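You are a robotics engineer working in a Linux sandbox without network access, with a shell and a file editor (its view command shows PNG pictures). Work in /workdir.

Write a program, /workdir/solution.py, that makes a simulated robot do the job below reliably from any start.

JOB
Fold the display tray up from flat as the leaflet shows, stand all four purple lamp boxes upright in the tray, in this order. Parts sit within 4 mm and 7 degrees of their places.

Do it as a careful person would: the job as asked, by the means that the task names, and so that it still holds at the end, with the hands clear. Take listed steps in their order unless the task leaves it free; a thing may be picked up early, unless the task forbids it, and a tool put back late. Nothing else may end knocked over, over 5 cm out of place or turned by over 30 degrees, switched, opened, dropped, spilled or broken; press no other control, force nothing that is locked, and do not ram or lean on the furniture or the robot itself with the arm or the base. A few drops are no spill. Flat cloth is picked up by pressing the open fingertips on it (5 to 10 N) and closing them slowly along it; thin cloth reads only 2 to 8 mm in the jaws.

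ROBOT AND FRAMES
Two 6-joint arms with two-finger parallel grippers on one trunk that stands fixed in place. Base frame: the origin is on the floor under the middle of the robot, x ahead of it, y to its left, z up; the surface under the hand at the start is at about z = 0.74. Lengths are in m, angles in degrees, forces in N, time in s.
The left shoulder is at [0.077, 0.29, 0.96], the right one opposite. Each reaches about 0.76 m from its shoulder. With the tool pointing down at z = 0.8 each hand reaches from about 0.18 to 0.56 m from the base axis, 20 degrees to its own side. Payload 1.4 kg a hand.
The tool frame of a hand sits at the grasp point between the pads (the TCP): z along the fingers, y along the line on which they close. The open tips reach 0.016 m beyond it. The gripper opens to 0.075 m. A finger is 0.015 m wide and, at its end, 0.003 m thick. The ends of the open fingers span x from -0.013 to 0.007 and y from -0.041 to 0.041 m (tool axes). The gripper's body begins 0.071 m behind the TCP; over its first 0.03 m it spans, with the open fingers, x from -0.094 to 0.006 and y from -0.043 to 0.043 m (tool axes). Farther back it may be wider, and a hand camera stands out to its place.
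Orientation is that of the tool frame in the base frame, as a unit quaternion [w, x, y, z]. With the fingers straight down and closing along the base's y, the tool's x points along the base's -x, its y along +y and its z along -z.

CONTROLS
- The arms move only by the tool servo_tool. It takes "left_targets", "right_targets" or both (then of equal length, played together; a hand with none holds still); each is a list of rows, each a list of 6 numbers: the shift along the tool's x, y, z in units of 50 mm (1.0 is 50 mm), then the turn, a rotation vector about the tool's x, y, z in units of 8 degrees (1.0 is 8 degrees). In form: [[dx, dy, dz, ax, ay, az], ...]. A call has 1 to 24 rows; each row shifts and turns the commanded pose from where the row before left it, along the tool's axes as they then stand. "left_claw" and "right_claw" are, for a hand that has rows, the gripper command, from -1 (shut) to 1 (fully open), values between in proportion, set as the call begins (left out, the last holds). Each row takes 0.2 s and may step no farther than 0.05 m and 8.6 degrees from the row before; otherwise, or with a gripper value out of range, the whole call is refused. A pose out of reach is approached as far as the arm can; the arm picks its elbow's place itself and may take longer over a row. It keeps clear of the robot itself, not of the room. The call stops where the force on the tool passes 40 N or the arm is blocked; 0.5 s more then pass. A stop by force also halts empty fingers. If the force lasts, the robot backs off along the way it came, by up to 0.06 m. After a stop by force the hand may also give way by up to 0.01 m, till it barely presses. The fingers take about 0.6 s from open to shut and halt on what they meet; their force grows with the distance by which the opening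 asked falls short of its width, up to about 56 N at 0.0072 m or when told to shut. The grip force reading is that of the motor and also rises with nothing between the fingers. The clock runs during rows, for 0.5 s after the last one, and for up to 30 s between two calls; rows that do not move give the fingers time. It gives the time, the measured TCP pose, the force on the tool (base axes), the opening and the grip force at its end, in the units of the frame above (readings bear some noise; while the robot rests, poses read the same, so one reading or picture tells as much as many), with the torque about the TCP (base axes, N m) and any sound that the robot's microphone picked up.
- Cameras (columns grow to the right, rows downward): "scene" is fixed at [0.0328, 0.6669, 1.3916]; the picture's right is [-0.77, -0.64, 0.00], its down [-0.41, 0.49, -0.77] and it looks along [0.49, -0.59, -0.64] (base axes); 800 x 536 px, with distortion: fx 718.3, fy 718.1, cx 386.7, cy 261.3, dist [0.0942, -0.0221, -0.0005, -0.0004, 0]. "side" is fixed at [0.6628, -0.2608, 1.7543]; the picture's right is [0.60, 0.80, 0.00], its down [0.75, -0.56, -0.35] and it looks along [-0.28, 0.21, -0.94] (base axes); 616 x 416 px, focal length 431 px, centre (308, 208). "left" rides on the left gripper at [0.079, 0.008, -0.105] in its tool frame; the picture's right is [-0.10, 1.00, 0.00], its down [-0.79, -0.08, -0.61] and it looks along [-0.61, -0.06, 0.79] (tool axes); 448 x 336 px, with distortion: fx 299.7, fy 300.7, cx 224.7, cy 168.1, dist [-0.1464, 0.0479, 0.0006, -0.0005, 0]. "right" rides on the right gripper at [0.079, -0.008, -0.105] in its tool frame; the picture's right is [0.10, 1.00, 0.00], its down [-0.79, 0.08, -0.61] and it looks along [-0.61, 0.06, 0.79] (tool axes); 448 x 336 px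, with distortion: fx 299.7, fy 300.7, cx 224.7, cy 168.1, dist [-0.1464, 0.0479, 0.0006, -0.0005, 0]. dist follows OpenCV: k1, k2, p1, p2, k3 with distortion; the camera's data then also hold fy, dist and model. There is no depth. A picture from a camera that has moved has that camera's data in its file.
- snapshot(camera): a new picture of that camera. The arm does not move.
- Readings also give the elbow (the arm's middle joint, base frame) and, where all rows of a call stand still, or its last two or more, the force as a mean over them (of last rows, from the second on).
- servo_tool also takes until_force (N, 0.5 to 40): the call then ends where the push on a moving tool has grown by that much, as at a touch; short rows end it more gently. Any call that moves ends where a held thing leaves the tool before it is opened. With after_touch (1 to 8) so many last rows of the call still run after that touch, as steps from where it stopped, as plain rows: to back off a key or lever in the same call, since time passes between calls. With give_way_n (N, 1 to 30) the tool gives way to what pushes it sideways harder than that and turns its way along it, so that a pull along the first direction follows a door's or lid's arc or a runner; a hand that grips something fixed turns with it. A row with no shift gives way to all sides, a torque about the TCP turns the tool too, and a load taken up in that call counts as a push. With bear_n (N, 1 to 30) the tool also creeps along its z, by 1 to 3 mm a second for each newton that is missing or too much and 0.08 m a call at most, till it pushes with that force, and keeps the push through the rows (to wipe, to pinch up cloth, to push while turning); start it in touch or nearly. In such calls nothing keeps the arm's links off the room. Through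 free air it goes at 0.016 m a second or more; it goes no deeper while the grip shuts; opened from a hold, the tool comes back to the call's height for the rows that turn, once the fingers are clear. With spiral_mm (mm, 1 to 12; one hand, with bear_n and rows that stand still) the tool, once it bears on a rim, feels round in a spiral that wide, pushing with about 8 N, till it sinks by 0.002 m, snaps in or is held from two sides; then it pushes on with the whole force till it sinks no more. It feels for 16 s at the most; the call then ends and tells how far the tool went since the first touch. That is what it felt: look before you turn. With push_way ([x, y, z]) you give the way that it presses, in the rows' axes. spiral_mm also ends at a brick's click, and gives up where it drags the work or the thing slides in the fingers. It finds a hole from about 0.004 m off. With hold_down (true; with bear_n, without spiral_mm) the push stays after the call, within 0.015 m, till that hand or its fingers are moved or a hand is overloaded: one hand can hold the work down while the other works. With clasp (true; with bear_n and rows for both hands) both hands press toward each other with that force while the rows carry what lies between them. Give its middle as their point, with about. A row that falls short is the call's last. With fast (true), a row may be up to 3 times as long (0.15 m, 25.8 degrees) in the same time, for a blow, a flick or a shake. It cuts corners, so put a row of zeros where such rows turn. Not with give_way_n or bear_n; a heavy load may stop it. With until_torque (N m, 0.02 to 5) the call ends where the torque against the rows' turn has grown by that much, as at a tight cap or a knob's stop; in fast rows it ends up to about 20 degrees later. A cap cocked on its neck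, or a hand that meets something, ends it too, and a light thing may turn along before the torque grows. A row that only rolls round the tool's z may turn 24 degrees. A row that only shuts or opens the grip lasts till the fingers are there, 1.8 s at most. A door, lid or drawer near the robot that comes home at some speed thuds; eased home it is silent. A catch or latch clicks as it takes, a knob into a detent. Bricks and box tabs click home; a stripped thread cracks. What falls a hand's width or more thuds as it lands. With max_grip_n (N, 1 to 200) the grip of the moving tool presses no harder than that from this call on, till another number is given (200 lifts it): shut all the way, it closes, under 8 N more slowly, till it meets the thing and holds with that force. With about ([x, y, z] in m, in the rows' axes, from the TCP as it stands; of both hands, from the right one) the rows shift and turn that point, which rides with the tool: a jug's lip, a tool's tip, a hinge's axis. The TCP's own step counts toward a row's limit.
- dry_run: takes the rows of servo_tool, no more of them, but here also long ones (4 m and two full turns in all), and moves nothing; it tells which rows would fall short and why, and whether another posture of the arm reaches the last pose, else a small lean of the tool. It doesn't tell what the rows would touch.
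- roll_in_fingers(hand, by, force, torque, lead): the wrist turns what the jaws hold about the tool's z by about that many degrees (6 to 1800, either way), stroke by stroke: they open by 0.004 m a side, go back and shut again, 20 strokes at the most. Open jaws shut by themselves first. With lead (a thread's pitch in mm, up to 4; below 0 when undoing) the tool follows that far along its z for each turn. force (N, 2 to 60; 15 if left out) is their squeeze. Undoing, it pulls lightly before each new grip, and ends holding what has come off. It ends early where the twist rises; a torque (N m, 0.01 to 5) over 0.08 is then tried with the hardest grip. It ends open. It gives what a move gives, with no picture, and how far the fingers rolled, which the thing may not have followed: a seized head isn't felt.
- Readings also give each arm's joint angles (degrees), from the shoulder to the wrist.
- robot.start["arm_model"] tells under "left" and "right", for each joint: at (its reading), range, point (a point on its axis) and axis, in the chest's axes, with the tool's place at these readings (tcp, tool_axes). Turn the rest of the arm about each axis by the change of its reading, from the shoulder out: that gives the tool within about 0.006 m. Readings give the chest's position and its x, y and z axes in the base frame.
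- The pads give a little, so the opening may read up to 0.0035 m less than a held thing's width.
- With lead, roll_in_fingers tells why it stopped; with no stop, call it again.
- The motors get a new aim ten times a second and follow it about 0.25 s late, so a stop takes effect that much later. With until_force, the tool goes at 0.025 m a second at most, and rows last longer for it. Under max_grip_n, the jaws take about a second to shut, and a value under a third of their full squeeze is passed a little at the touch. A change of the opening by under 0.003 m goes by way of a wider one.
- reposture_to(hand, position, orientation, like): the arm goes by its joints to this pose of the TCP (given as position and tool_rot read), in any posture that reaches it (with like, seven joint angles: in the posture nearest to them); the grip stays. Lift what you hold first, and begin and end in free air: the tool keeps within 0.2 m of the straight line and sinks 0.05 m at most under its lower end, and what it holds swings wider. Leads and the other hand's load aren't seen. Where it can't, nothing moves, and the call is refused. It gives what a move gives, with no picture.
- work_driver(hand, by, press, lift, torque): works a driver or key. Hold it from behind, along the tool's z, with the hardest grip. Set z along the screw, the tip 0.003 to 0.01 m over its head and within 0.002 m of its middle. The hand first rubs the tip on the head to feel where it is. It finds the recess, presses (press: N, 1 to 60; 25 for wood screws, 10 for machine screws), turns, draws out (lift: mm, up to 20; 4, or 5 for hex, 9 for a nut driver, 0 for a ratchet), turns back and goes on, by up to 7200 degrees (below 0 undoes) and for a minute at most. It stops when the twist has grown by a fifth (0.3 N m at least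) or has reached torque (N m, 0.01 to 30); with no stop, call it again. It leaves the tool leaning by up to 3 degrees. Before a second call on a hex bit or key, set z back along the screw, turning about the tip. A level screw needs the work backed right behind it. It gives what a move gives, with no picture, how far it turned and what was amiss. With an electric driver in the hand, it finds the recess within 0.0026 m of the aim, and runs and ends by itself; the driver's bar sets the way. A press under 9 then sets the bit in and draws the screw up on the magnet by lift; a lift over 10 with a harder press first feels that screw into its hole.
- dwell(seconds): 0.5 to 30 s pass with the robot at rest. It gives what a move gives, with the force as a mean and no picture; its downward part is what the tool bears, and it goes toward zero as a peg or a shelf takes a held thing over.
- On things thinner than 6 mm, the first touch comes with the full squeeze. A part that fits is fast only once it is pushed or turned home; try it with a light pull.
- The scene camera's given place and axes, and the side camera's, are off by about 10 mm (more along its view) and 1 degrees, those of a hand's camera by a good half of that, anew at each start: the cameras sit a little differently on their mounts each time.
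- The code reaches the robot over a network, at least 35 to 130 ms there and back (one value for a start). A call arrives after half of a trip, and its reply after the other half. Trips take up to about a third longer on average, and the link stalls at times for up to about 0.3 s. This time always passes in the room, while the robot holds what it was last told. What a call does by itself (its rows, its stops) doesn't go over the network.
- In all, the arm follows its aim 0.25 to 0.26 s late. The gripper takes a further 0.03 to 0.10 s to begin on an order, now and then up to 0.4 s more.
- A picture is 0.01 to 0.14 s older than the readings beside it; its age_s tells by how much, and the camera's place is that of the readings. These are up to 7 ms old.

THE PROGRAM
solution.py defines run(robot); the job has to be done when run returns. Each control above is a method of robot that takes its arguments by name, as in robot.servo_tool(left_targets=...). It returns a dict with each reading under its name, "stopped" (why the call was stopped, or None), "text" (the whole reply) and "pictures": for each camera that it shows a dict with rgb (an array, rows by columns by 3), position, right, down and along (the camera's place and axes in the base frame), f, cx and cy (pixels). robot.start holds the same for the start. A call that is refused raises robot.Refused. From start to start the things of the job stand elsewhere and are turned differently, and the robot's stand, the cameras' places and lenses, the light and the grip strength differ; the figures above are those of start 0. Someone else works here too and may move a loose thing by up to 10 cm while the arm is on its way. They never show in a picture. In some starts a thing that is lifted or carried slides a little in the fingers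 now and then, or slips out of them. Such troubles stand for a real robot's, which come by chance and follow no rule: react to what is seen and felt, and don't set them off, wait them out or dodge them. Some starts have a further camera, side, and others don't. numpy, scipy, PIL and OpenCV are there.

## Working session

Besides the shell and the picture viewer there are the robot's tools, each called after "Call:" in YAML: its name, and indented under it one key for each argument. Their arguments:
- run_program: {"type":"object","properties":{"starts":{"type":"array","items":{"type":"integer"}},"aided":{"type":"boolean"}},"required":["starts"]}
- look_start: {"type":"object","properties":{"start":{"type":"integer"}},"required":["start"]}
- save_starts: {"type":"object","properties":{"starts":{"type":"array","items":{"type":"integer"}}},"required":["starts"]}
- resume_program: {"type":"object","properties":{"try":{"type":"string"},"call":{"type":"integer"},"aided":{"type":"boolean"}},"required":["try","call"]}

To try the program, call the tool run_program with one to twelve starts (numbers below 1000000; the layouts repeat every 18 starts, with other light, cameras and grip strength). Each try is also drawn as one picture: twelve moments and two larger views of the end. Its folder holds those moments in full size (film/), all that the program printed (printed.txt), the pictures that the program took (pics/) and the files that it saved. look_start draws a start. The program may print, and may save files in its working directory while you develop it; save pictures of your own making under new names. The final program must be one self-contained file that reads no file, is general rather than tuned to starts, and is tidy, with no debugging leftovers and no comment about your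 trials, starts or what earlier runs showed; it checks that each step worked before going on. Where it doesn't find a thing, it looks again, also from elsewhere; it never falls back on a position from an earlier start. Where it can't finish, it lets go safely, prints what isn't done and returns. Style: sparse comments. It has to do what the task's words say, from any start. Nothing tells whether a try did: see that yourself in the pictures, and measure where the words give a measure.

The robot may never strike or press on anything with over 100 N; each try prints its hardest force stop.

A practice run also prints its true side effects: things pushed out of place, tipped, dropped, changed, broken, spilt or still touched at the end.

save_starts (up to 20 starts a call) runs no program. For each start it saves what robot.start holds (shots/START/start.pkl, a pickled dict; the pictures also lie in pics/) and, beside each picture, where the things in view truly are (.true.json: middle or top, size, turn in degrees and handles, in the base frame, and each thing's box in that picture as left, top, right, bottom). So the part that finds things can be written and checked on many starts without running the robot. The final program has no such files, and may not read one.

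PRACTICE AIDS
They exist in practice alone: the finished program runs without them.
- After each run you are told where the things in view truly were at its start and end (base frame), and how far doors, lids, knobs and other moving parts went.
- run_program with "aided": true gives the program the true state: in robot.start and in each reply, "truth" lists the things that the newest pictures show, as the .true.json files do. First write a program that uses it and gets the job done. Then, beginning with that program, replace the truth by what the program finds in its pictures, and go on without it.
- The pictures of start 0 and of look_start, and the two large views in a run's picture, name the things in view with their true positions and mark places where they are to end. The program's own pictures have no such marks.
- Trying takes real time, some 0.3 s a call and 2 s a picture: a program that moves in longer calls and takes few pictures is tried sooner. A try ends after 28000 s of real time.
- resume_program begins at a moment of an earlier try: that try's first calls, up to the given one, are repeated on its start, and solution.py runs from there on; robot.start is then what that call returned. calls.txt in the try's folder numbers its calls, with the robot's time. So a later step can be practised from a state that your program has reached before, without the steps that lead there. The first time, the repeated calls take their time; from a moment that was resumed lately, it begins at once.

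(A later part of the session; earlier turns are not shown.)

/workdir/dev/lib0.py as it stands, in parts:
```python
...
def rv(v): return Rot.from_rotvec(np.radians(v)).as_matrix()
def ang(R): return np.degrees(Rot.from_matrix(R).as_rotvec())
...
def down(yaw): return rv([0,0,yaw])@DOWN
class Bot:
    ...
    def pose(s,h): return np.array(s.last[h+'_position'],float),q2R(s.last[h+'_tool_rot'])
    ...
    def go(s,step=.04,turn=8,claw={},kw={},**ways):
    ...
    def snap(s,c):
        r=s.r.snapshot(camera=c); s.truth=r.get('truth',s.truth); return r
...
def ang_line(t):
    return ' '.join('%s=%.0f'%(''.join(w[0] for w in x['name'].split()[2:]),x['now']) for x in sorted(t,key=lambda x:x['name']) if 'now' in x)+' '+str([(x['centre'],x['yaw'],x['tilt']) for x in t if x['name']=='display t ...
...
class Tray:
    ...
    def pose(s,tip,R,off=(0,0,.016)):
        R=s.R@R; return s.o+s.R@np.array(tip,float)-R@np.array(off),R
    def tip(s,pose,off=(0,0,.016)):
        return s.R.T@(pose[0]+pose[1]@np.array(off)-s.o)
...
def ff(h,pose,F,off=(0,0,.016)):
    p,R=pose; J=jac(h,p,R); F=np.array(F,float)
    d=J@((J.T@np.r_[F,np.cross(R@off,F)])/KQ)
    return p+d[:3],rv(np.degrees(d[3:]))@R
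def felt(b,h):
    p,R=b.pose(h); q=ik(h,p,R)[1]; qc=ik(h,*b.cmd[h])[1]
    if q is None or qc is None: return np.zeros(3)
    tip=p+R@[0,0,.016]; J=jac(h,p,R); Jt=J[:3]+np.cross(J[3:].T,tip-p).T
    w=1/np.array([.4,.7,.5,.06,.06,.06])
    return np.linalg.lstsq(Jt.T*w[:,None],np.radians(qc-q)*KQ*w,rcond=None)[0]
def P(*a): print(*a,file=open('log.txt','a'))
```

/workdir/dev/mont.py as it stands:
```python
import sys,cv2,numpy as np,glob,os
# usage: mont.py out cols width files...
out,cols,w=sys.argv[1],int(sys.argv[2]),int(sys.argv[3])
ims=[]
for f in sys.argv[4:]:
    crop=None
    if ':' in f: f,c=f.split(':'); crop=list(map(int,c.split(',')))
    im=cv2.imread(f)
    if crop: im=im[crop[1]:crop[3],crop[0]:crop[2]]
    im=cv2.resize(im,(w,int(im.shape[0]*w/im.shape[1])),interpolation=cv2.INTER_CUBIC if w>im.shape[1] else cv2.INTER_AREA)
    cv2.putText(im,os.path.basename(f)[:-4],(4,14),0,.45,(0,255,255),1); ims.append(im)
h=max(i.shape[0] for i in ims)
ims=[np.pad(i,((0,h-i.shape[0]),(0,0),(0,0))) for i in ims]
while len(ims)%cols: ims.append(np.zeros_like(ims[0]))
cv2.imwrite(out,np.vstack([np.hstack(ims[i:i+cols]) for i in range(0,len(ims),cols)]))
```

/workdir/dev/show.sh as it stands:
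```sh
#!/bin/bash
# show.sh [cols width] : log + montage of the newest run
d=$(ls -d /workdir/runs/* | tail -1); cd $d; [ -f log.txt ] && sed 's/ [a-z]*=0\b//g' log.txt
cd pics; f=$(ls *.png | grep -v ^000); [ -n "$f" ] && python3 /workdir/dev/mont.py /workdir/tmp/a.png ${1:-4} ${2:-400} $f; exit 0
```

```bash
/workdir/dev/show.sh 4 448 | sed 's/\[(.*//'; cd /workdir/runs/009*/pics;python3 /workdir/dev/mont.py /workdir/tmp/a.png 4 400 $(for f in $(ls *left.png | grep -v ^000); do echo $f:230,70,350,170; done)
```

```text
(np.float64(0.46350225536322176), array([-22.9593,  60.0257,  66.0498,  55.7138, -32.7848,  66.7983]))
land | L [105.   80.7   2.1] [ 0.2 -1.6 -4.2] 0.0 
x1 | L [104.8  80.3   2. ] [ 0.1 -1.8 -4.8] 0.0 
x2 | L [104.6  80.1   2.1] [-0.4 -1.5 -4.2] 0.0 
x3 | L [104.3  80.    1.9] [-0.5 -1.6 -4.7] 0.0 
x4 | L [104.5  80.2   2. ] [-1.  -1.4 -4.3] 0.0 
x5 | L [104.   79.9   1.5] [-1.3 -1.3 -4. ] 0.0 
x6 | L [103.7  79.9   1.2] [-1.4 -1.4 -4.4] 0.0 
x7 | L [103.5  79.8   1.7] [-1.7 -1.3 -4.4] 0.0 
x8 | L [102.9  80.1   1.6] [-2.2 -1.1 -3.8] 0.0 
x9 | L [102.5  80.2   1.4] [-2.5 -1.  -3.6] 0.0 
x10 | L [102.2  80.3   1.1] [-2.7 -1.  -3.8] 0.0 
x11 | L [101.5  80.    0.9] [-2.9 -1.  -3.7] 0.0 
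x12 | L [100.2  80.2   0.7] [-3.1 -1.1 -3.5] 0.0 
x13 | L [97.4 80.   0.9] [-3.2 -1.  -3.3] 0.0 
x14 | L [97.3 80.   0.8] [-3.3 -1.1 -3.7] 0.0 
x15 | L [97.1 80.2  0.9] [-3.7 -1.  -3.7] 0.0 
x16 | L [96.6 80.1  0.3] [-3.9 -0.8 -3.7] 0.0 
x17 | L [96.5 80.3  0.3] [-4.3 -0.7 -3.7] 0.0 
x18 | L [96.5 80.5  0.6] [-4.5 -0.8 -3.9] 0.2 
x19 | L [96.5 81.1  1. ] [-4.7 -1.  -4.3] 0.3 
x20 | L [96.3 81.9  1.6] [-5.1 -1.  -4.1] 0.3 
x21 | L [96.3 82.6  2.4] [-5.3 -1.3 -4.5] 0.3 
```

View /workdir/tmp/a.png

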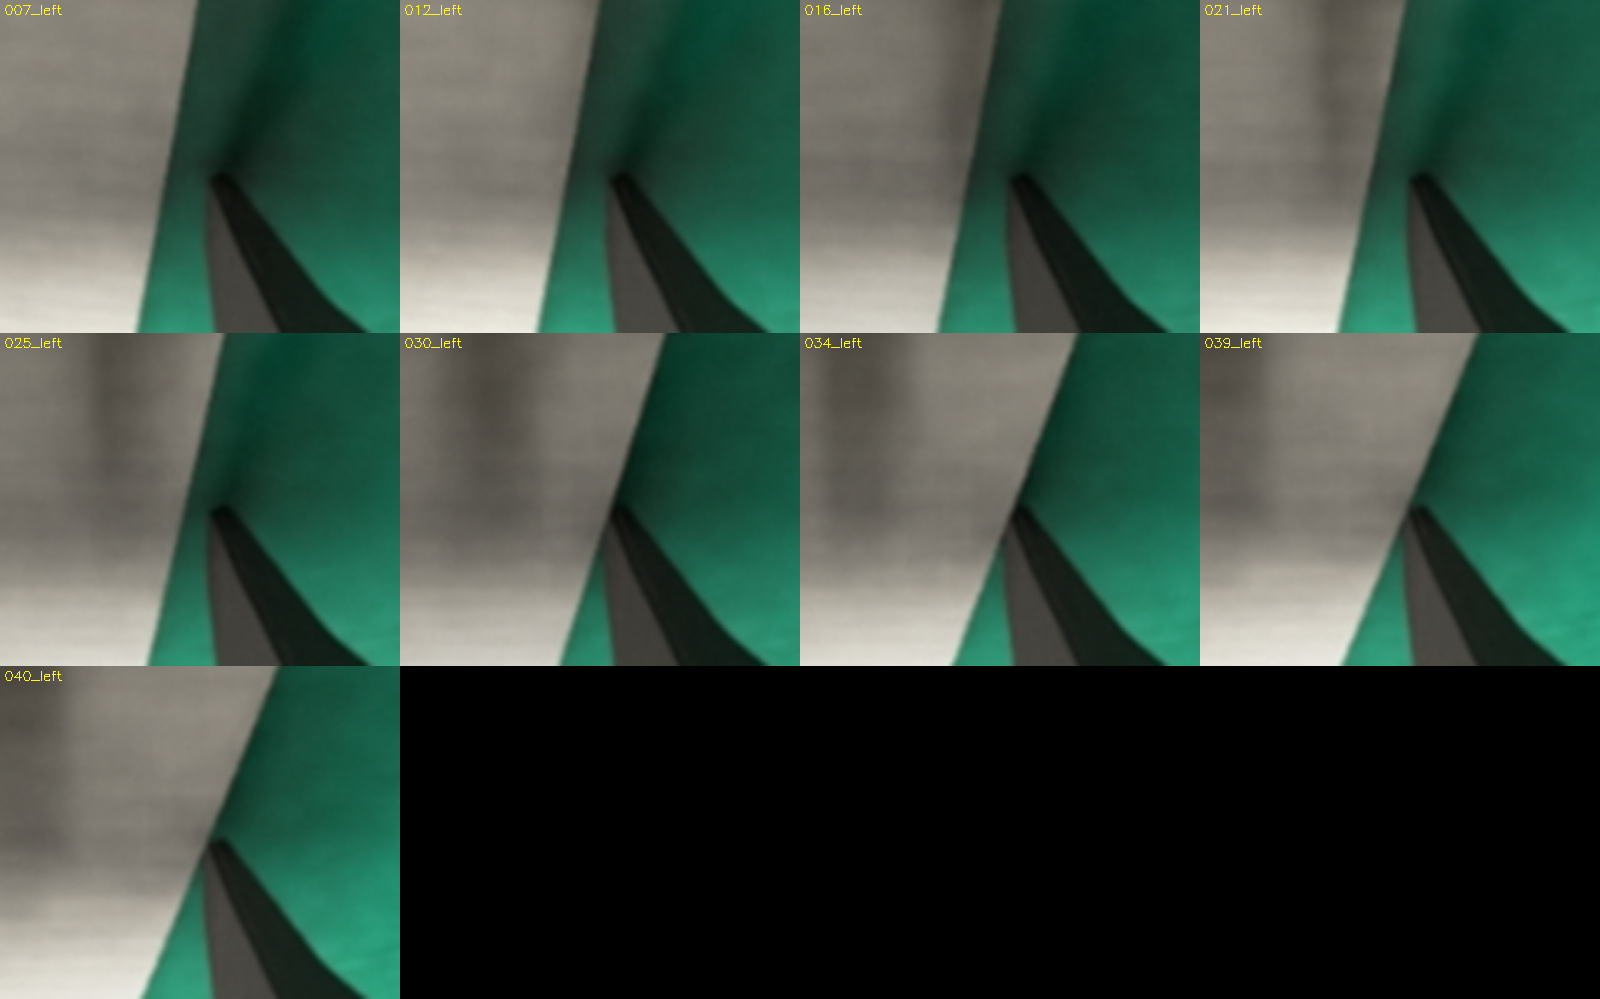

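```bash
cd /workdir/dev && cat > e2.py <<'E'
def run(robot):
    b=Bot(robot); T=Tray(b.truth)
    off=np.array([0.003,.025,.016])
    def rep(tag):
        P(tag,'| L',(T.tip(b.pose('left'),off)*1000).round(1),ang(T.R.T@b.pose('left')[1]@RL.T).round(0),(T.R.T@felt(b,'left')).round(1),'%.1f'%fw(),ang_line(b.last['truth']).replace('=-0','=0'))
    def L(tip,F=(0,0,0)): return ff('left',T.pose(tip,RL,off),T.R@F,off)
    def fw(): return [x['now'] for x in b.last['truth'] if x['name'].endswith('back wall')][0]
    RH=rv([30,0,0])@down(90)
    RL=rv([0,14,0])@rv([-30,0,0])@down(-90)
    b.go(right=T.pose([0.0,-.0,.10],RH),left=L([.103,.08,.12]),claw=dict(left=.33,right=-1))
    b.go(right=T.pose([0.0,-.0,.02],RH),left=L([.103,.08,.02]))
    b.go(right=T.pose([0.0,-.0,.0],RH),step=.01)
    b.go(right=ff('right',T.pose([0.0,-.0,.003],RH),[0,0,-14]),step=.01)
    b.go(left=L([.103,.08,-.008]),step=.005); rep('land')
    for F in ([-1,0,-4],[-2,0,-4],[-3,0,-4],[-4,0,-4],[-5,0,-4],[-6,0,-4]):
        b.go(left=L([.097,.08,0],F),step=.005);rep('F%s'%F)
    b.snap('left')
    for i in range(1,22):
        a=np.radians(max(fw(),0)); c,s=np.cos(a),np.sin(a)
        b.go(left=L([.046+.051*c,.08,.003*i],[-6*c+4*s*0,0,-6*s-3]),step=.005);rep('up%d'%i)
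        if i%4==0: b.snap('left')
        if T.tip(b.pose('left'),off)[0]<.046+.051*c-.015: break
    b.snap('left')
E
cat lib0.py e2.py > ../solution.py
```

```text
(no output)
```

Call:
run_program:
  starts: [17]
  aided: true

```text
start 17: the program ran to its end; ended at 29 s after 30 calls; force stops 0; side effects: counter tray is still touched; picture: runs/010_start17/film.png
truly, at the start (base frame, m): display tray middle [0.376, -0.001, 0.741], turned -93.0 degrees; purple lamp box middle [0.528, 0.413, 0.788], turned 162.0 degrees; purple lamp box middle [0.399, 0.424, 0.788], turned 149.0 degrees; purple lamp box middle [0.563, -0.213, 0.788], turned -125.0 degrees; purple lamp box middle [0.601, -0.044, 0.788], turned 166.0 degrees; display tray left inner wall middle [0.388, 0.21, 0.741], turned to -0.0 degrees (shut 90.0, open 0.0); display tray left wall top middle [0.386, 0.181, 0.741], turned to -0.0 degrees (shut 90.0, open 0.0); display tray left front ear middle [0.313, 0.145, 0.741], turned to 0.0 degrees (shut 90.0, open 0.0); display tray left outer wall middle [0.385, 0.152, 0.741], turned to 0.0 degrees (shut 90.0, open 0.0); display tray left back ear middle [0.455, 0.138, 0.741], turned to 0.0 degrees (shut 90.0, open 0.0); display tray front wall middle [0.303, 0.003, 0.741], turned to -0.0 degrees (shut 90.0, open 0.0); display tray right inner wall middle [0.365, -0.212, 0.741], turned to -0.0 degrees (shut 90.0, open 0.0); display tray back wall middle [0.449, -0.005, 0.741], turned to -0.0 degrees (shut 90.0, open 0.0); display tray right wall top middle [0.366, -0.183, 0.741], turned to -0.0 degrees (shut 90.0, open 0.0); display tray right outer wall middle [0.368, -0.153, 0.741], turned to 0.0 degrees (shut 90.0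, open 0.0); display tray right front ear middle [0.297, -0.139, 0.741], turned to 0.0 degrees (shut 90.0, open 0.0)
truly, at the end (base frame, m): display tray middle [0.376, 0.0, 0.741], turned -93.0 degrees; purple lamp box middle [0.528, 0.413, 0.788], turned 162.0 degrees; purple lamp box middle [0.399, 0.424, 0.788], turned 149.0 degrees; purple lamp box middle [0.563, -0.213, 0.788], turned -125.0 degrees; purple lamp box middle [0.601, -0.044, 0.788], turned 166.0 degrees; display tray left back ear middle [0.455, 0.138, 0.742], turned to 0.0 degrees (shut 90.0, open 0.0); display tray back wall middle [0.449, -0.004, 0.741], turned to 0.0 degrees (shut 90.0, open 0.0); display tray left outer wall middle [0.384, 0.152, 0.741], turned to 0.0 degrees (shut 90.0, open 0.0); display tray front wall middle [0.303, 0.003, 0.741], turned to 0.0 degrees (shut 90.0, open 0.0); display tray left wall top middle [0.386, 0.182, 0.742], turned to -0.0 degrees (shut 90.0, open 0.0); display tray left front ear middle [0.312, 0.145, 0.742], turned to 0.0 degrees (shut 90.0, open 0.0); display tray left inner wall middle [0.387, 0.211, 0.742], turned to -0.0 degrees (shut 90.0, open 0.0); display tray right outer wall middle [0.368, -0.153, 0.741], turned to 0.0 degrees (shut 90.0, open 0.0); display tray right back ear middle [0.44, -0.146, 0.742], turned to 0.0 degrees (shut 90.0, open 0.0); display tray right front ear middle [0.297, -0.139, 0.742], turned to 0.0 degrees (shut 90.0, open 0.0); display tray right wall top middle [0.366, -0.183, 0.742], turned to -0.0 degrees (shut 90.0, open 0.0)
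truly, parts that move: display tray left inner wall turns from 90 (shut) to 0 (open) degrees: -0 at the start, -0 to -0 on the way, -0 at the end; display tray left wall top turns from 90 (shut) to 0 (open) degrees: -0 at the start, -0 to -0 on the way, -0 at the end; display tray left front ear turns from 90 (shut) to 0 (open) degrees: 0 at the start, 0 to 0 on the way, 0 at the end; display tray left outer wall turns from 90 (shut) to 0 (open) degrees: 0 at the start, 0 to 0 on the way, 0 at the end; display tray left back ear turns from 90 (shut) to 0 (open) degrees: 0 at the start, 0 to 0 on the way, 0 at the end; display tray front wall turns from 90 (shut) to 0 (open) degrees: -0 at the start, -0 to -0 on the way, 0 at the end; display tray right inner wall turns from 90 (shut) to 0 (open) degrees: -0 at the start, -0 to -0 on the way, -0 at the end; display tray back wall turns from 90 (shut) to 0 (open) degrees: -0 at the start, -0 to 8.2 on the way, 0 at the end
```

```bash
/workdir/dev/show.sh 4 400 | sed 's/\[(.*//'
```

```text
land | L [104.7  80.4   1.9] [ 0. -0.  0.] [ 0.2 -1.5 -3.4] 0.0 
F[-1, 0, -4] | L [102.3  80.6   2. ] [ 0. -1. -0.] [-1.8 -0.6 -4.8] 0.0 
F[-2, 0, -4] | L [101.7  80.8   1.7] [ 0. -1. -0.] [-2.8 -0.5 -4.5] 0.0 
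F[-3, 0, -4] | L [101.1  81.    1.4] [ 0. -1.  0.] [-3.8 -0.6 -4.8] 0.0 
F[-4, 0, -4] | L [100.6  80.9   1.4] [ 0. -1. -0.] [-4.8 -0.7 -4.9] 0.0 
F[-5, 0, -4] | L [100.2  80.8   1.3] [-0. -1.  0.] [-5.7 -0.8 -5.3] 0.0 
F[-6, 0, -4] | L [100.   80.6   1.3] [-0. -1.  0.] [-6.7 -1.  -5.7] 0.0 
up1 | L [95.1 81.4  1.8] [ 0.  1. -0.] [-6.1 -1.1 -4.9] -0.0 
up2 | L [95.  81.2  2.1] [ 0.  1. -0.] [-6.2 -0.8 -4. ] -0.0 
up3 | L [95.  81.4  2.1] [ 0.  1. -0.] [-6.3 -0.5 -3.1] 0.0 
up4 | L [95.  81.3  2.3] [ 0.  1. -0.] [-6.3 -0.1 -2.2] 0.0 
up5 | L [95.  81.4  2.5] [ 0.  1. -0.] [-6.4  0.2 -1.3] 0.0 
up6 | L [95.  81.7  2.4] [ 0.  1. -0.] [-6.5  0.5 -0.3] 0.0 
up7 | L [94.9 81.3  2.9] [ 0.  0. -0.] [-6.6  1.   0.8] 0.1 
up8 | L [94.7 81.6  4.1] [ 0.  1. -0.] [-6.5  0.9  0.8] 1.7 bw=2 
up9 | L [94.7 81.5  5.1] [ 0.  1. -0.] [-6.6  1.2  1.5] 2.6 bw=3 
up10 | L [94.7 81.7  6.4] [ 0.  1. -0.] [-6.6  1.3  1.8] 3.8 bw=4 
up11 | L [94.9 81.5  7.9] [ 0.  1. -0.] [-6.7  1.5  2.2] 5.3 bw=5 
up12 | L [94.4 81.8  9. ] [ 0.  1. -0.] [-6.7  1.7  2.8] 6.8 bw=7 
up13 | L [94.3 81.8 10.4] [ 0.  1. -0.] [-6.7  1.9  3.2] 8.2 bw=8 
up14 | L [56.1 92.2 16.4] [3. 9. 0.] [-2.1 -0.4  0.1] 0.0 
```

```bash
cd /workdir/dev && cat > e2.py <<'E'
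def run(robot):
    b=Bot(robot); T=Tray(b.truth)
    off=np.array([0.003,.025,.016])
    def rep(tag):
        a=np.radians(fw()); F=T.R.T@felt(b,'left'); c,s=np.cos(a),np.sin(a)
        P(tag,'| L',(T.tip(b.pose('left'),off)*1000).round(1),ang(T.R.T@b.pose('left')[1]@RL.T).round(0),F.round(1),'n %.1f t %.1f'%(-F[0]*c-F[2]*s,-F[0]*s+F[2]*c),'%.1f'%fw(),ang_line(b.last['truth']).replace('=-0','=0'))
    def L(tip,F=(0,0,0)): return ff('left',T.pose(tip,RL,off),T.R@F,off)
    def fw(): return [x['now'] for x in b.last['truth'] if x['name'].endswith('back wall')][0]
    RH=rv([30,0,0])@down(90)
    RL=rv([0,14,0])@rv([-30,0,0])@down(-90)
    b.go(right=T.pose([0.0,-.0,.10],RH),left=L([.101,.07,.12]),claw=dict(left=.33,right=-1))
    b.go(right=T.pose([0.0,-.0,.02],RH),left=L([.101,.07,.02]))
    b.go(right=T.pose([0.0,-.0,.0],RH),step=.01)
    b.go(right=ff('right',T.pose([0.0,-.0,.003],RH),[0,0,-22]),step=.01)
    b.go(left=L([.101,.07,-.008]),step=.005); rep('land')
    for F in ([-4,0,-4],[-8,0,-5],[-11,0,-4],[-11,0,0]):
        b.go(left=L([.095,.07,0.002],F),step=.005);rep('F%s'%F)
    b.snap('left')
    for i in range(1,16):
        a=np.radians(3*i); c,s=np.cos(a),np.sin(a); ft=min(1.5*i,5)
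        b.go(left=L([.044+.051*c,.07,.002+.051*s],[-11*c-ft*s,0,-11*s+ft*c]),step=.005);rep('up%d'%i)
        if i%5==0: b.snap('left')
        if T.tip(b.pose('left'),off)[0]<.046+.051*c-.02: break
    t=T.tip(b.pose('left'),off)
    b.go(left=L(t+[0.01,0,0.005]),step=.01);rep('rel')
    b.go(left=L([.12,.07,.06]),step=.01);rep('rel')
    b.go(left=[b.cmd['left']]*20);rep('rel')
    b.snap('left')
E
cat lib0.py e2.py > ../solution.py
```

```text
(no output)
```

Call:
run_program:
  starts: [17]
  aided: true

```text
start 17: the program ran to its end; ended at 38 s after 21 calls; force stops 0; side effects: counter tray is still touched; picture: runs/011_start17/film.png
truly, at the start (base frame, m): display tray middle [0.376, -0.001, 0.741], turned -93.0 degrees; purple lamp box middle [0.528, 0.413, 0.788], turned 162.0 degrees; purple lamp box middle [0.399, 0.424, 0.788], turned 149.0 degrees; purple lamp box middle [0.563, -0.213, 0.788], turned -125.0 degrees; purple lamp box middle [0.601, -0.044, 0.788], turned 166.0 degrees; display tray left inner wall middle [0.388, 0.21, 0.741], turned to -0.0 degrees (shut 90.0, open 0.0); display tray left wall top middle [0.386, 0.181, 0.741], turned to -0.0 degrees (shut 90.0, open 0.0); display tray left front ear middle [0.313, 0.145, 0.741], turned to 0.0 degrees (shut 90.0, open 0.0); display tray left outer wall middle [0.385, 0.152, 0.741], turned to 0.0 degrees (shut 90.0, open 0.0); display tray left back ear middle [0.455, 0.138, 0.741], turned to 0.0 degrees (shut 90.0, open 0.0); display tray front wall middle [0.303, 0.003, 0.741], turned to -0.0 degrees (shut 90.0, open 0.0); display tray right inner wall middle [0.365, -0.212, 0.741], turned to -0.0 degrees (shut 90.0, open 0.0); display tray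 back wall middle [0.449, -0.005, 0.741], turned to -0.0 degrees (shut 90.0, open 0.0); display tray right wall top middle [0.366, -0.183, 0.741], turned to -0.0 degrees (shut 90.0, open 0.0); display tray right outer wall middle [0.368, -0.153, 0.741], turned to 0.0 degrees (shut 90.0, open 0.0); display tray right front ear middle [0.297, -0.139, 0.741], turned to 0.0 degrees (shut 90.0, open 0.0)
truly, at the end (base frame, m): display tray middle [0.34, -0.002, 0.741], turned -80.0 degrees; purple lamp box middle [0.528, 0.413, 0.788], turned 162.0 degrees; purple lamp box middle [0.399, 0.424, 0.788], turned 149.0 degrees; purple lamp box middle [0.563, -0.213, 0.788], turned -125.0 degrees; purple lamp box middle [0.601, -0.044, 0.788], turned 166.0 degrees; display tray back wall middle [0.412, 0.012, 0.742], turned to 0.1 degrees (shut 90.0, open 0.0); display tray front wall middle [0.268, -0.015, 0.742], turned to 0.2 degrees (shut 90.0, open 0.0); display tray right back ear middle [0.436, -0.129, 0.742], turned to 0.1 degrees (shut 90.0, open 0.0); display tray left back ear middle [0.385, 0.151, 0.742], turned to 0.1 degrees (shut 90.0, open 0.0); display tray right outer wall middle [0.367, -0.152, 0.742], turned to 0.0 degrees (shut 90.0, open 0.0); display tray left outer wall middle [0.312, 0.148, 0.742], turned to 0.0 degrees (shut 90.0, open 0.0); display tray right front ear middle [0.295, -0.154, 0.742], turned to 0.1 degrees (shut 90.0, open 0.0); display tray right wall top middle [0.373, -0.181, 0.742], turned to -0.0 degrees (shut 90.0, open 0.0); display tray left front ear middle [0.244, 0.126, 0.742], turned to 0.0 degrees (shut 90.0, open 0.0); display tray left wall top middle [0.307, 0.178, 0.742], turned to 0.0 degrees (shut 90.0, open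 0.0); display tray right inner wall middle [0.378, -0.209, 0.742], turned to -0.0 degrees (shut 90.0, open 0.0)
truly, parts that move: display tray left inner wall turns from 90 (shut) to 0 (open) degrees: -0 at the start, -0 to -0 on the way, 0 at the end; display tray left wall top turns from 90 (shut) to 0 (open) degrees: -0 at the start, -0 to -0 on the way, 0 at the end; display tray left front ear turns from 90 (shut) to 0 (open) degrees: 0 at the start, 0 to 0 on the way, 0 at the end; display tray left outer wall turns from 90 (shut) to 0 (open) degrees: 0 at the start, 0 to 0 on the way, 0 at the end; display tray left back ear turns from 90 (shut) to 0 (open) degrees: 0 at the start, 0 to 0.1 on the way, 0.1 at the end; display tray front wall turns from 90 (shut) to 0 (open) degrees: -0 at the start, -0 to 0.2 on the way, 0.2 at the end; display tray right inner wall turns from 90 (shut) to 0 (open) degrees: -0 at the start, -0 to -0 on the way, -0 at the end; display tray back wall turns from 90 (shut) to 0 (open) degrees: -0 at the start, -0 to 1 on the way, 0.1 at the end
  STOP stopped in row 1 (left hand): the arm was blocked (hand on something outside); the commanded pose is now the measured one
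```

```bash
/workdir/dev/show.sh 4 400 | sed 's/\[(.*//'
```

```text
land | L [103.7  71.4   2.4] [ 0. -0.  0.] [ 0.2 -1.7 -4.1] n -0.2 t -4.1 0.0 
F[-4, 0, -4] | L [98.8 70.2  2. ] [-0. -0.  0.] [-4.7 -0.6 -5.1] n 4.7 t -5.1 0.0 
F[-8, 0, -5] | L [96.8 70.3  0.7] [-0. -0.  0.] [-8.8 -1.3 -7.3] n 8.8 t -7.3 0.0 
F[-11, 0, -4] | L [92.9 70.1  0.6] [-1.  0. -0.] [-11.4  -2.4  -9. ] n 11.4 t -9.0 0.0 
F[-11, 0, 0] | L [92.7 69.6  1.5] [-1.  0.  0.] [-11.1  -1.7  -4.5] n 11.1 t -4.5 0.0 
up1 | L [92.6 69.9  1.6] [-1.  0. -0.] [-11.1  -1.5  -3.1] n 11.1 t -3.1 0.0 
up2 | L [92.6 69.7  1.9] [-1.  0. -0.] [-11.3  -1.3  -1.7] n 11.3 t -1.7 0.0 
up3 | L [92.6 69.7  2.5] [-1.  0. -0.] [-11.7  -0.8   0.1] n 11.7 t 0.1 0.1 
up4 | L [92.4 69.8  2.6] [-1. -0. -0.] [-12.1  -0.6   0.8] n 12.1 t 0.9 0.3 
up5 | L [105.3  69.4   2.8] [-1. -3. -1.] [0. 0. 0.] n -0.0 t 0.0 1.0 bw=1 
up6 | L [40.2 86.7  5.1] [ 3. 12.  3.] [-7.5 -3.6 -3.9] n 7.5 t -3.8 0.1 
rel | L [68.5 87.2 12.6] [ 0. -2.  3.] [-1.7 -0.8 -2.3] n 1.7 t -2.3 0.1 
rel | L [110.3  73.7  59.9] [1. 3. 0.] [ 1.7 -1.7 -3.1] n -1.7 t -3.1 0.1 
rel | L [110.5  73.   60.3] [1. 3. 0.] [ 1.6 -1.6 -3.2] n -1.6 t -3.2 0.1 
```

```bash
cd /workdir/dev && cat > e4.py <<'E'
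def run(robot):
    b=Bot(robot); T=Tray(b.truth)
    def offs(): 
        w=b.last['left_grip_width']/2+.001; return np.array([0,-w,.016]),np.array([0,w,.016])
    def rep(tag):
        n,f=offs(); F=T.R.T@felt(b,'left')
        P(tag,'| near',(T.tip(b.pose('left'),n)*1000).round(1),'far',(T.tip(b.pose('left'),f)*1000).round(1),'tilt %.1f'%ang(T.R.T@b.pose('left')[1]@R0.T)[1],F.round(1),'w',b.last['left_grip_width'],b.last['left_gripper_force'],'%.1f'%fw(),ang_line(b.last['truth']).replace('=-0','=0'))
    def L(tip,a,off,F=(0,0,0)): return ff('left',T.pose(tip,rv([0,a,0])@R0,off),T.R@F,off)
    def fw(): return [x['now'] for x in b.last['truth'] if x['name'].endswith('back wall')][0]
    R0=rv([-10,0,0])@down(-90)
    mid=np.array([0,0,.016])
    b.go(right=([.35,-.25,.95],down(0)),left=L([.064,.07,.12],6,mid))
    b.go(left=L([.064,.07,.02],6,mid))
    b.go(left=L([.064,.07,.0],6,mid),step=.005); rep('land')
    t=T.tip(b.pose('left'),mid)
    for a in (6,5,4,3,2,1,0,-1,-2,-3,-4,-2,0,2,4):
        b.go(left=L([t[0],t[1],.002],a,mid,[0,0,-16]),step=.005); rep('a%d'%a)
    b.snap('left')
E
cat lib0.py e4.py > ../solution.py
```

```text
(no output)
```

Call:
run_program:
  starts: [17]
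  aided: true

```text
start 17: the program ran to its end; ended at 21 s after 19 calls; force stops 0; side effects: counter tray is still touched; picture: runs/012_start17/film.png
truly, at the start (base frame, m): display tray middle [0.376, -0.001, 0.741], turned -93.0 degrees; purple lamp box middle [0.528, 0.413, 0.788], turned 162.0 degrees; purple lamp box middle [0.399, 0.424, 0.788], turned 149.0 degrees; purple lamp box middle [0.563, -0.213, 0.788], turned -125.0 degrees; purple lamp box middle [0.601, -0.044, 0.788], turned 166.0 degrees; display tray left inner wall middle [0.388, 0.21, 0.741], turned to -0.0 degrees (shut 90.0, open 0.0); display tray left wall top middle [0.386, 0.181, 0.741], turned to -0.0 degrees (shut 90.0, open 0.0); display tray left front ear middle [0.313, 0.145, 0.741], turned to 0.0 degrees (shut 90.0, open 0.0); display tray left outer wall middle [0.385, 0.152, 0.741], turned to 0.0 degrees (shut 90.0, open 0.0); display tray left back ear middle [0.455, 0.138, 0.741], turned to 0.0 degrees (shut 90.0, open 0.0); display tray front wall middle [0.303, 0.003, 0.741], turned to -0.0 degrees (shut 90.0, open 0.0); display tray right inner wall middle [0.365, -0.212, 0.741], turned to -0.0 degrees (shut 90.0, open 0.0); display tray back wall middle [0.449, -0.005, 0.741], turned to -0.0 degrees (shut 90.0, open 0.0); display tray right wall top middle [0.366, -0.183, 0.741], turned to -0.0 degrees (shut 90.0, open 0.0); display tray right outer wall middle [0.368, -0.153, 0.741], turned to 0.0 degrees (shut 90.0, open 0.0); display tray right front ear middle [0.297, -0.139, 0.741], turned to 0.0 degrees (shut 90.0, open 0.0)
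truly, at the end (base frame, m): display tray middle [0.376, -0.001, 0.741], turned -93.0 degrees; purple lamp box middle [0.528, 0.413, 0.788], turned 162.0 degrees; purple lamp box middle [0.399, 0.424, 0.788], turned 149.0 degrees; purple lamp box middle [0.563, -0.213, 0.788], turned -125.0 degrees; purple lamp box middle [0.601, -0.044, 0.788], turned 166.0 degrees; display tray left back ear middle [0.455, 0.138, 0.742], turned to 0.0 degrees (shut 90.0, open 0.0); display tray back wall middle [0.449, -0.005, 0.742], turned to 0.0 degrees (shut 90.0, open 0.0); display tray left outer wall middle [0.385, 0.152, 0.742], turned to 0.0 degrees (shut 90.0, open 0.0); display tray left wall top middle [0.386, 0.181, 0.742], turned to -0.0 degrees (shut 90.0, open 0.0); display tray left inner wall middle [0.388, 0.21, 0.742], turned to -0.0 degrees (shut 90.0, open 0.0); display tray left front ear middle [0.313, 0.145, 0.742], turned to 0.0 degrees (shut 90.0, open 0.0); display tray front wall middle [0.303, 0.003, 0.742], turned to -0.0 degrees (shut 90.0, open 0.0); display tray right inner wall middle [0.365, -0.212, 0.742], turned to -0.0 degrees (shut 90.0, open 0.0); display tray right back ear middle [0.44, -0.147, 0.742], turned to 0.0 degrees (shut 90.0, open 0.0); display tray right wall top middle [0.366, -0.183, 0.742], turned to -0.0 degrees (shut 90.0, open 0.0); display tray right outer wall middle [0.368, -0.153, 0.742], turned to 0.0 degrees (shut 90.0, open 0.0)
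truly, parts that move: display tray left inner wall turns from 90 (shut) to 0 (open) degrees: -0 at the start, -0 to -0 on the way, -0 at the end; display tray left wall top turns from 90 (shut) to 0 (open) degrees: -0 at the start, -0 to -0 on the way, -0 at the end; display tray left front ear turns from 90 (shut) to 0 (open) degrees: 0 at the start, 0 to 0 on the way, 0 at the end; display tray left outer wall turns from 90 (shut) to 0 (open) degrees: 0 at the start, 0 to 0 on the way, 0 at the end; display tray left back ear turns from 90 (shut) to 0 (open) degrees: 0 at the start, 0 to 0 on the way, 0 at the end; display tray front wall turns from 90 (shut) to 0 (open) degrees: -0 at the start, -0 to -0 on the way, -0 at the end; display tray right inner wall turns from 90 (shut) to 0 (open) degrees: -0 at the start, -0 to -0 on the way, -0 at the end; display tray back wall turns from 90 (shut) to 0 (open) degrees: -0 at the start, -0 to -0 on the way, 0 at the end
```

```bash
/workdir/dev/show.sh 4 400 | sed 's/\[(.*//'
```

```text
land | near [27.4 70.9  8.1] far [104.   71.1   0.7] tilt 5.5 [-0.1 -0.3 -1.3] w 0.075 0.1 -0.0 
a6 | near [27.1 72.5  6.4] far [103.1  72.5  -1.8] tilt 6.1 [ -0.   -0.4 -15.8] w 0.0745 0.1 -0.0 
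a5 | near [27.  72.5  5.2] far [103.2  72.3  -1.7] tilt 5.1 [ -0.   -0.5 -16. ] w 0.0745 0.0 -0.0 
a4 | near [26.8 72.3  4.2] far [103.   72.1  -2.1] tilt 4.7 [  0.3  -0.5 -17.5] w 0.0745 0.1 -0.0 
a3 | near [26.5 72.4  3.5] far [103.3  72.1  -1.3] tilt 3.6 [  0.2  -0.4 -16.8] w 0.075 0.2 0.0 
a2 | near [26.  71.2  3.4] far [102.9  70.9  -0.3] tilt 2.7 [  0.4  -0.2 -16.9] w 0.075 0.1 0.0 
a1 | near [25.7 71.1  3.3] far [102.7  70.8   0.2] tilt 2.2 [  0.7  -0.1 -17.8] w 0.075 0.1 0.0 
a0 | near [25.5 70.6  3.3] far [102.5  70.2   1.6] tilt 1.2 [  0.8   0.1 -17.6] w 0.075 0.0 0.0 
a-1 | near [25.5 70.6  3.2] far [102.3  70.2   2.4] tilt 0.6 [  1.1   0.2 -18.2] w 0.0748 0.0 0.0 
a-2 | near [25.2 70.8  2.9] far [102.   70.4   3.3] tilt -0.3 [  1.2   0.1 -18.7] w 0.0748 0.2 0.0 
a-3 | near [25.3 70.9  2.8] far [102.1  70.7   4.6] tilt -1.3 [  1.3   0.1 -18.8] w 0.0748 0.0 0.0 
a-4 | near [25.2 70.9  2.5] far [101.9  70.7   5.6] tilt -2.3 [  1.5   0.  -19.4] w 0.0748 0.0 0.0 
a-2 | near [26.  72.4  2.5] far [102.8  72.6   3.8] tilt -1.0 [  0.8  -0.2 -18. ] w 0.0748 0.0 0.0 
a0 | near [26.4 72.5  2.9] far [103.1  72.7   1.9] tilt 0.7 [  0.5  -0.2 -17.2] w 0.0748 0.0 0.0 
a2 | near [26.4 72.5  2.9] far [103.3  72.7  -0.5] tilt 2.5 [  0.2  -0.4 -16.7] w 0.075 0.1 0.0 
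a4 | near [25.9 71.   3.5] far [102.6  71.   -2.3] tilt 4.3 [ -0.   -0.1 -15.3] w 0.075 0.1 0.0 
```

```bash
cd /workdir/dev && cat > e4.py <<'E'
def run(robot):
    b=Bot(robot); T=Tray(b.truth)
    def offs(): 
        w=b.last['left_grip_width']/2+.001; return np.array([0,-w,.016]),np.array([0,w,.016])
    def tilt(): return ang(T.R.T@b.pose('left')[1]@R0.T)[1]
    def rep(tag):
        n,f=offs(); F=T.R.T@felt(b,'left')
        P(tag,'| near',(T.tip(b.pose('left'),n)*1000).round(1),'far',(T.tip(b.pose('left'),f)*1000).round(1),'tilt %.1f'%tilt(),F.round(1),'w',b.last['left_grip_width'],b.last['left_gripper_force'],'%.1f'%fw(),ang_line(b.last['truth']).replace('=-0','=0'))
    def L(tip,a,off,F=(0,0,0)): return ff('left',T.pose(tip,rv([0,a,0])@R0,off),T.R@F,off)
    def fw(): return [x['now'] for x in b.last['truth'] if x['name'].endswith('back wall')][0]
    R0=rv([-10,0,0])@down(-90)
    mid=np.array([0,0,.016])
    b.go(right=([.35,-.25,.95],down(0)),left=L([.067,.07,.12],7,mid),claw=dict(left=.8))
    b.go(left=L([.067,.07,.02],7,mid))
    b.go(left=L([.067,.07,.0],7,mid),step=.005); rep('land')
    t=T.tip(b.pose('left'),mid); lo=1
    for a in np.arange(6,-5,-.7):
        b.go(left=L([t[0],t[1],.002],a,mid,[0,0,-16]),step=.005); rep('a%.1f'%a)
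        z=T.tip(b.pose('left'),offs()[1])[2]; lo=min(lo,z)
        if z>lo+.0005: break
    n=T.tip(b.pose('left'),offs()[0])
    a=tilt()
    for i in range(3):
        b.go(left=[L(n,a,offs()[0],[0,0,-16])]*4,claw=dict(left=-1),kw=dict(max_grip_n=10)); rep('sq')
    b.snap('left')
    for i in range(1,13):
        b.go(left=L(n,a-4*i,offs()[0],[0,0,-16+i*.3])); rep('r%d'%i)
        if i%4==0: b.snap('left')
        if b.last['left_grip_width']<.03: break
    b.go(left=[b.cmd['left']]*4,claw=dict(left=1)); rep('open')
    b.go(left=L(n+[0,0,.03],a-4*i,offs()[0])); rep('off')
    b.go(left=[b.cmd['left']]*20); rep('off')
    b.snap('left')
E
cat lib0.py e4.py > ../solution.py
```

```text
(no output)
```

Call:
run_program:
  starts: [17]
  aided: true

```text
start 17: the program ran to its end; ended at 30 s after 21 calls; force stops 0; side effects: none; picture: runs/013_start17/film.png
truly, at the start (base frame, m): display tray middle [0.376, -0.001, 0.741], turned -93.0 degrees; purple lamp box middle [0.528, 0.413, 0.788], turned 162.0 degrees; purple lamp box middle [0.399, 0.424, 0.788], turned 149.0 degrees; purple lamp box middle [0.563, -0.213, 0.788], turned -125.0 degrees; purple lamp box middle [0.601, -0.044, 0.788], turned 166.0 degrees; display tray left inner wall middle [0.388, 0.21, 0.741], turned to -0.0 degrees (shut 90.0, open 0.0); display tray left wall top middle [0.386, 0.181, 0.741], turned to -0.0 degrees (shut 90.0, open 0.0); display tray left front ear middle [0.313, 0.145, 0.741], turned to 0.0 degrees (shut 90.0, open 0.0); display tray left outer wall middle [0.385, 0.152, 0.741], turned to 0.0 degrees (shut 90.0, open 0.0); display tray left back ear middle [0.455, 0.138, 0.741], turned to 0.0 degrees (shut 90.0, open 0.0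); display tray front wall middle [0.303, 0.003, 0.741], turned to -0.0 degrees (shut 90.0, open 0.0); display tray right inner wall middle [0.365, -0.212, 0.741], turned to -0.0 degrees (shut 90.0, open 0.0); display tray back wall middle [0.449, -0.005, 0.741], turned to -0.0 degrees (shut 90.0, open 0.0); display tray right wall top middle [0.366, -0.183, 0.741], turned to -0.0 degrees (shut 90.0, open 0.0); display tray right outer wall middle [0.368, -0.153, 0.741], turned to 0.0 degrees (shut 90.0, open 0.0); display tray right front ear middle [0.297, -0.139, 0.741], turned to 0.0 degrees (shut 90.0, open 0.0)
truly, at the end (base frame, m): display tray middle [0.379, -0.001, 0.741], turned -93.0 degrees; purple lamp box middle [0.528, 0.413, 0.788], turned 162.0 degrees; purple lamp box middle [0.399, 0.424, 0.788], turned 149.0 degrees; purple lamp box middle [0.563, -0.213, 0.788], turned -125.0 degrees; purple lamp box middle [0.601, -0.044, 0.788], turned 166.0 degrees; display tray left back ear middle [0.458, 0.137, 0.742], turned to 0.1 degrees (shut 90.0, open 0.0); display tray back wall middle [0.452, -0.005, 0.742], turned to 0.1 degrees (shut 90.0, open 0.0); display tray left outer wall middle [0.387, 0.152, 0.742], turned to 0.1 degrees (shut 90.0, open 0.0); display tray left wall top middle [0.389, 0.181, 0.742], turned to -0.0 degrees (shut 90.0, open 0.0); display tray left front ear middle [0.315, 0.145, 0.742], turned to 0.0 degrees (shut 90.0, open 0.0); display tray left inner wall middle [0.39, 0.21, 0.742], turned to -0.0 degrees (shut 90.0, open 0.0); display tray front wall middle [0.305, 0.003, 0.742], turned to 0.0 degrees (shut 90.0, open 0.0); display tray right inner wall middle [0.367, -0.212, 0.742], turned to -0.0 degrees (shut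 90.0, open 0.0); display tray right wall top middle [0.368, -0.183, 0.742], turned to -0.0 degrees (shut 90.0, open 0.0); display tray right back ear middle [0.442, -0.147, 0.742], turned to 0.0 degrees (shut 90.0, open 0.0); display tray right outer wall middle [0.37, -0.153, 0.742], turned to 0.1 degrees (shut 90.0, open 0.0)
truly, parts that move: display tray left inner wall turns from 90 (shut) to 0 (open) degrees: -0 at the start, -0 to -0 on the way, -0 at the end; display tray left wall top turns from 90 (shut) to 0 (open) degrees: -0 at the start, -0 to -0 on the way, -0 at the end; display tray left front ear turns from 90 (shut) to 0 (open) degrees: 0 at the start, 0 to 0 on the way, 0 at the end; display tray left outer wall turns from 90 (shut) to 0 (open) degrees: 0 at the start, 0 to 0.1 on the way, 0.1 at the end; display tray left back ear turns from 90 (shut) to 0 (open) degrees: 0 at the start, 0 to 0.1 on the way, 0.1 at the end; display tray front wall turns from 90 (shut) to 0 (open) degrees: -0 at the start, -0 to -0 on the way, 0 at the end; display tray right inner wall turns from 90 (shut) to 0 (open) degrees: -0 at the start, -0 to -0 on the way, -0 at the end; display tray back wall turns from 90 (shut) to 0 (open) degrees: -0 at the start, -0 to 13.5 on the way, 0.1 at the end
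```

```bash
/workdir/dev/show.sh 4 400 | sed 's/\[(.*//'
```

```text
land | near [34.3 70.4  8.2] far [103.8  70.5   0.2] tilt 6.6 [-0.  -0.4 -1.8] w 0.068 0.0 -0.0 
a6.0 | near [34.3 71.9  5.7] far [103.5  72.   -1.7] tilt 6.1 [ -0.   -0.5 -16.1] w 0.0676 0.1 -0.0 
a5.3 | near [34.2 71.8  5.6] far [103.5  71.9  -1.7] tilt 6.0 [  0.3  -0.5 -17.7] w 0.0676 0.1 -0.0 
a4.6 | near [34.2 71.9  3.9] far [103.5  71.7  -2. ] tilt 4.9 [  0.1  -0.6 -16.8] w 0.0676 0.1 -0.0 
a3.9 | near [34.1 71.9  3.4] far [103.5  71.8  -1.9] tilt 4.4 [  0.2  -0.5 -17. ] w 0.0676 0.0 0.0 
a3.2 | near [33.9 71.8  3.2] far [103.6  71.7  -1.3] tilt 3.7 [  0.2  -0.4 -16.9] w 0.0678 0.1 0.0 
sq | near [34.9 72.4  3.2] far [100.4  72.5  -1.5] tilt 4.1 [  2.3  -0.1 -16.3] w 0.0636 11.3 0.1 
sq | near [34.9 72.4  3.1] far [100.3  72.4  -1.2] tilt 3.8 [  2.1  -0.2 -16.6] w 0.0636 10.9 0.3 
sq | near [34.9 72.4  3.1] far [100.3  72.4  -1.2] tilt 3.8 [  2.1  -0.2 -16.6] w 0.0636 10.5 0.3 
r1 | near [34.8 72.5  3. ] far [100.2  72.3   2.3] tilt 0.6 [  2.5   0.3 -16.4] w 0.0634 10.2 4.3 bw=4 
r2 | near [33.5 70.8  2.3] far [98.6 70.5  6.2] tilt -3.5 [  2.6   0.3 -16.2] w 0.0632 8.8 9.2 bw=9 
r3 | near [33.3 71.1  2.1] far [97.8 70.7 10. ] tilt -7.0 [  2.9   0.5 -15.9] w 0.063 7.3 13.5 bw=14 
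r4 | near [37.7 73.   0.9] far [63.5 72.8  4.9] tilt -8.7 [  3.6   0.4 -16. ] w 0.0241 0.2 0.1 
open | near [36.8 72.2  0.9] far [111.   71.8  19.5] tilt -14.0 [  1.1  -0.4 -14.7] w 0.0745 0.0 0.1 
off | near [31.1 75.  23.8] far [106.5  74.5  39.2] tilt -11.5 [-1.  -0.4  3.1] w 0.075 0.0 0.1 
off | near [32.2 74.2 27.1] far [107.5  73.9  43. ] tilt -11.9 [-0.8 -0.3  2.1] w 0.075 0.1 0.1 
```

```bash
cd /workdir/dev && python3 - <<'E'
s=open('e4.py').read()
s=s.replace("""    for i in range(3):
        b.go(left=[L(n,a,offs()[0],[0,0,-16])]*4,claw=dict(left=-1),kw=dict(max_grip_n=10)); rep('sq')
    b.snap('left')
""","""    b.go(left=[L(n,a,offs()[0],[0,0,-24])]*4,claw=dict(left=-1),kw=dict(max_grip_n=10)); rep('sq')
    b.go(left=[L(n,a,offs()[0],[0,0,-24])]*4,claw=dict(left=-1),kw=dict(max_grip_n=18)); rep('sq')
    b.snap('left')
""")
s=s.replace("""b.go(left=L(n,a-4*i,offs()[0],[0,0,-16+i*.3])); rep('r%d'%i)
        if i%4==0: b.snap('left')""","""b.go(left=L(n,a-4*i,offs()[0],[0,0,-24+i*.6]),claw=dict(left=-1),kw=dict(max_grip_n=18)); rep('r%d'%i)
        if i%3==0: b.snap('left')""")
open('e4.py','w').write(s)
E
cat lib0.py e4.py > ../solution.py
```

```text
(no output)
```

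Call:
run_program:
  starts: [17]
  aided: true

```text
start 17: the program ran to its end; ended at 32 s after 25 calls; force stops 0; side effects: none; picture: runs/014_start17/film.png
truly, at the start (base frame, m): display tray middle [0.376, -0.001, 0.741], turned -93.0 degrees; purple lamp box middle [0.528, 0.413, 0.788], turned 162.0 degrees; purple lamp box middle [0.399, 0.424, 0.788], turned 149.0 degrees; purple lamp box middle [0.563, -0.213, 0.788], turned -125.0 degrees; purple lamp box middle [0.601, -0.044, 0.788], turned 166.0 degrees; display tray left inner wall middle [0.388, 0.21, 0.741], turned to -0.0 degrees (shut 90.0, open 0.0); display tray left wall top middle [0.386, 0.181, 0.741], turned to -0.0 degrees (shut 90.0, open 0.0); display tray left front ear middle [0.313, 0.145, 0.741], turned to 0.0 degrees (shut 90.0, open 0.0); display tray left outer wall middle [0.385, 0.152, 0.741], turned to 0.0 degrees (shut 90.0, open 0.0); display tray left back ear middle [0.455, 0.138, 0.741], turned to 0.0 degrees (shut 90.0, open 0.0); display tray front wall middle [0.303, 0.003, 0.741], turned to -0.0 degrees (shut 90.0, open 0.0); display tray right inner wall middle [0.365, -0.212, 0.741], turned to -0.0 degrees (shut 90.0, open 0.0); display tray back wall middle [0.449, -0.005, 0.741], turned to -0.0 degrees (shut 90.0, open 0.0); display tray right wall top middle [0.366, -0.183, 0.741], turned to -0.0 degrees (shut 90.0, open 0.0); display tray right outer wall middle [0.368, -0.153, 0.741], turned to 0.0 degrees (shut 90.0, open 0.0); display tray right front ear middle [0.297, -0.139, 0.741], turned to 0.0 degrees (shut 90.0, open 0.0)
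truly, at the end (base frame, m): display tray middle [0.369, 0.0, 0.741], turned -91.0 degrees; purple lamp box middle [0.528, 0.413, 0.788], turned 162.0 degrees; purple lamp box middle [0.399, 0.424, 0.788], turned 149.0 degrees; purple lamp box middle [0.563, -0.213, 0.788], turned -125.0 degrees; purple lamp box middle [0.601, -0.044, 0.788], turned 166.0 degrees; display tray back wall middle [0.442, -0.002, 0.744], turned to 5.5 degrees (shut 90.0, open 0.0); display tray left back ear middle [0.444, 0.141, 0.744], turned to 0.2 degrees (shut 90.0, open 0.0); display tray left outer wall middle [0.373, 0.153, 0.742], turned to 0.2 degrees (shut 90.0, open 0.0); display tray left wall top middle [0.374, 0.183, 0.742], turned to -0.0 degrees (shut 90.0, open 0.0); display tray front wall middle [0.296, 0.002, 0.742], turned to 0.0 degrees (shut 90.0, open 0.0); display tray left front ear middle [0.301, 0.144, 0.742], turned to 0.0 degrees (shut 90.0, open 0.0); display tray left inner wall middle [0.374, 0.212, 0.742], turned to -0.0 degrees (shut 90.0, open 0.0); display tray right inner wall middle [0.364, -0.211, 0.742], turned to -0.0 degrees (shut 90.0, open 0.0); display tray right wall top middle [0.364, -0.182, 0.742], turned to -0.0 degrees (shut 90.0, open 0.0); display tray right back ear middle [0.437, -0.144, 0.744], turned to 0.0 degrees (shut 90.0, open 0.0); display tray right outer wall middle [0.365, -0.152, 0.742], turned to 0.5 degrees (shut 90.0, open 0.0)
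truly, parts that move: display tray left inner wall turns from 90 (shut) to 0 (open) degrees: -0 at the start, -0 to -0 on the way, -0 at the end; display tray left wall top turns from 90 (shut) to 0 (open) degrees: -0 at the start, -0 to -0 on the way, -0 at the end; display tray left front ear turns from 90 (shut) to 0 (open) degrees: 0 at the start, 0 to 0 on the way, 0 at the end; display tray left outer wall turns from 90 (shut) to 0 (open) degrees: 0 at the start, 0 to 1.2 on the way, 0.2 at the end; display tray left back ear turns from 90 (shut) to 0 (open) degrees: 0 at the start, 0 to 0.2 on the way, 0.2 at the end; display tray front wall turns from 90 (shut) to 0 (open) degrees: -0 at the start, -0 to -0 on the way, 0 at the end; display tray right inner wall turns from 90 (shut) to 0 (open) degrees: -0 at the start, -0 to -0 on the way, -0 at the end; display tray back wall turns from 90 (shut) to 0 (open) degrees: -0 at the start, -0 to 25.7 on the way, 5.5 at the end
```

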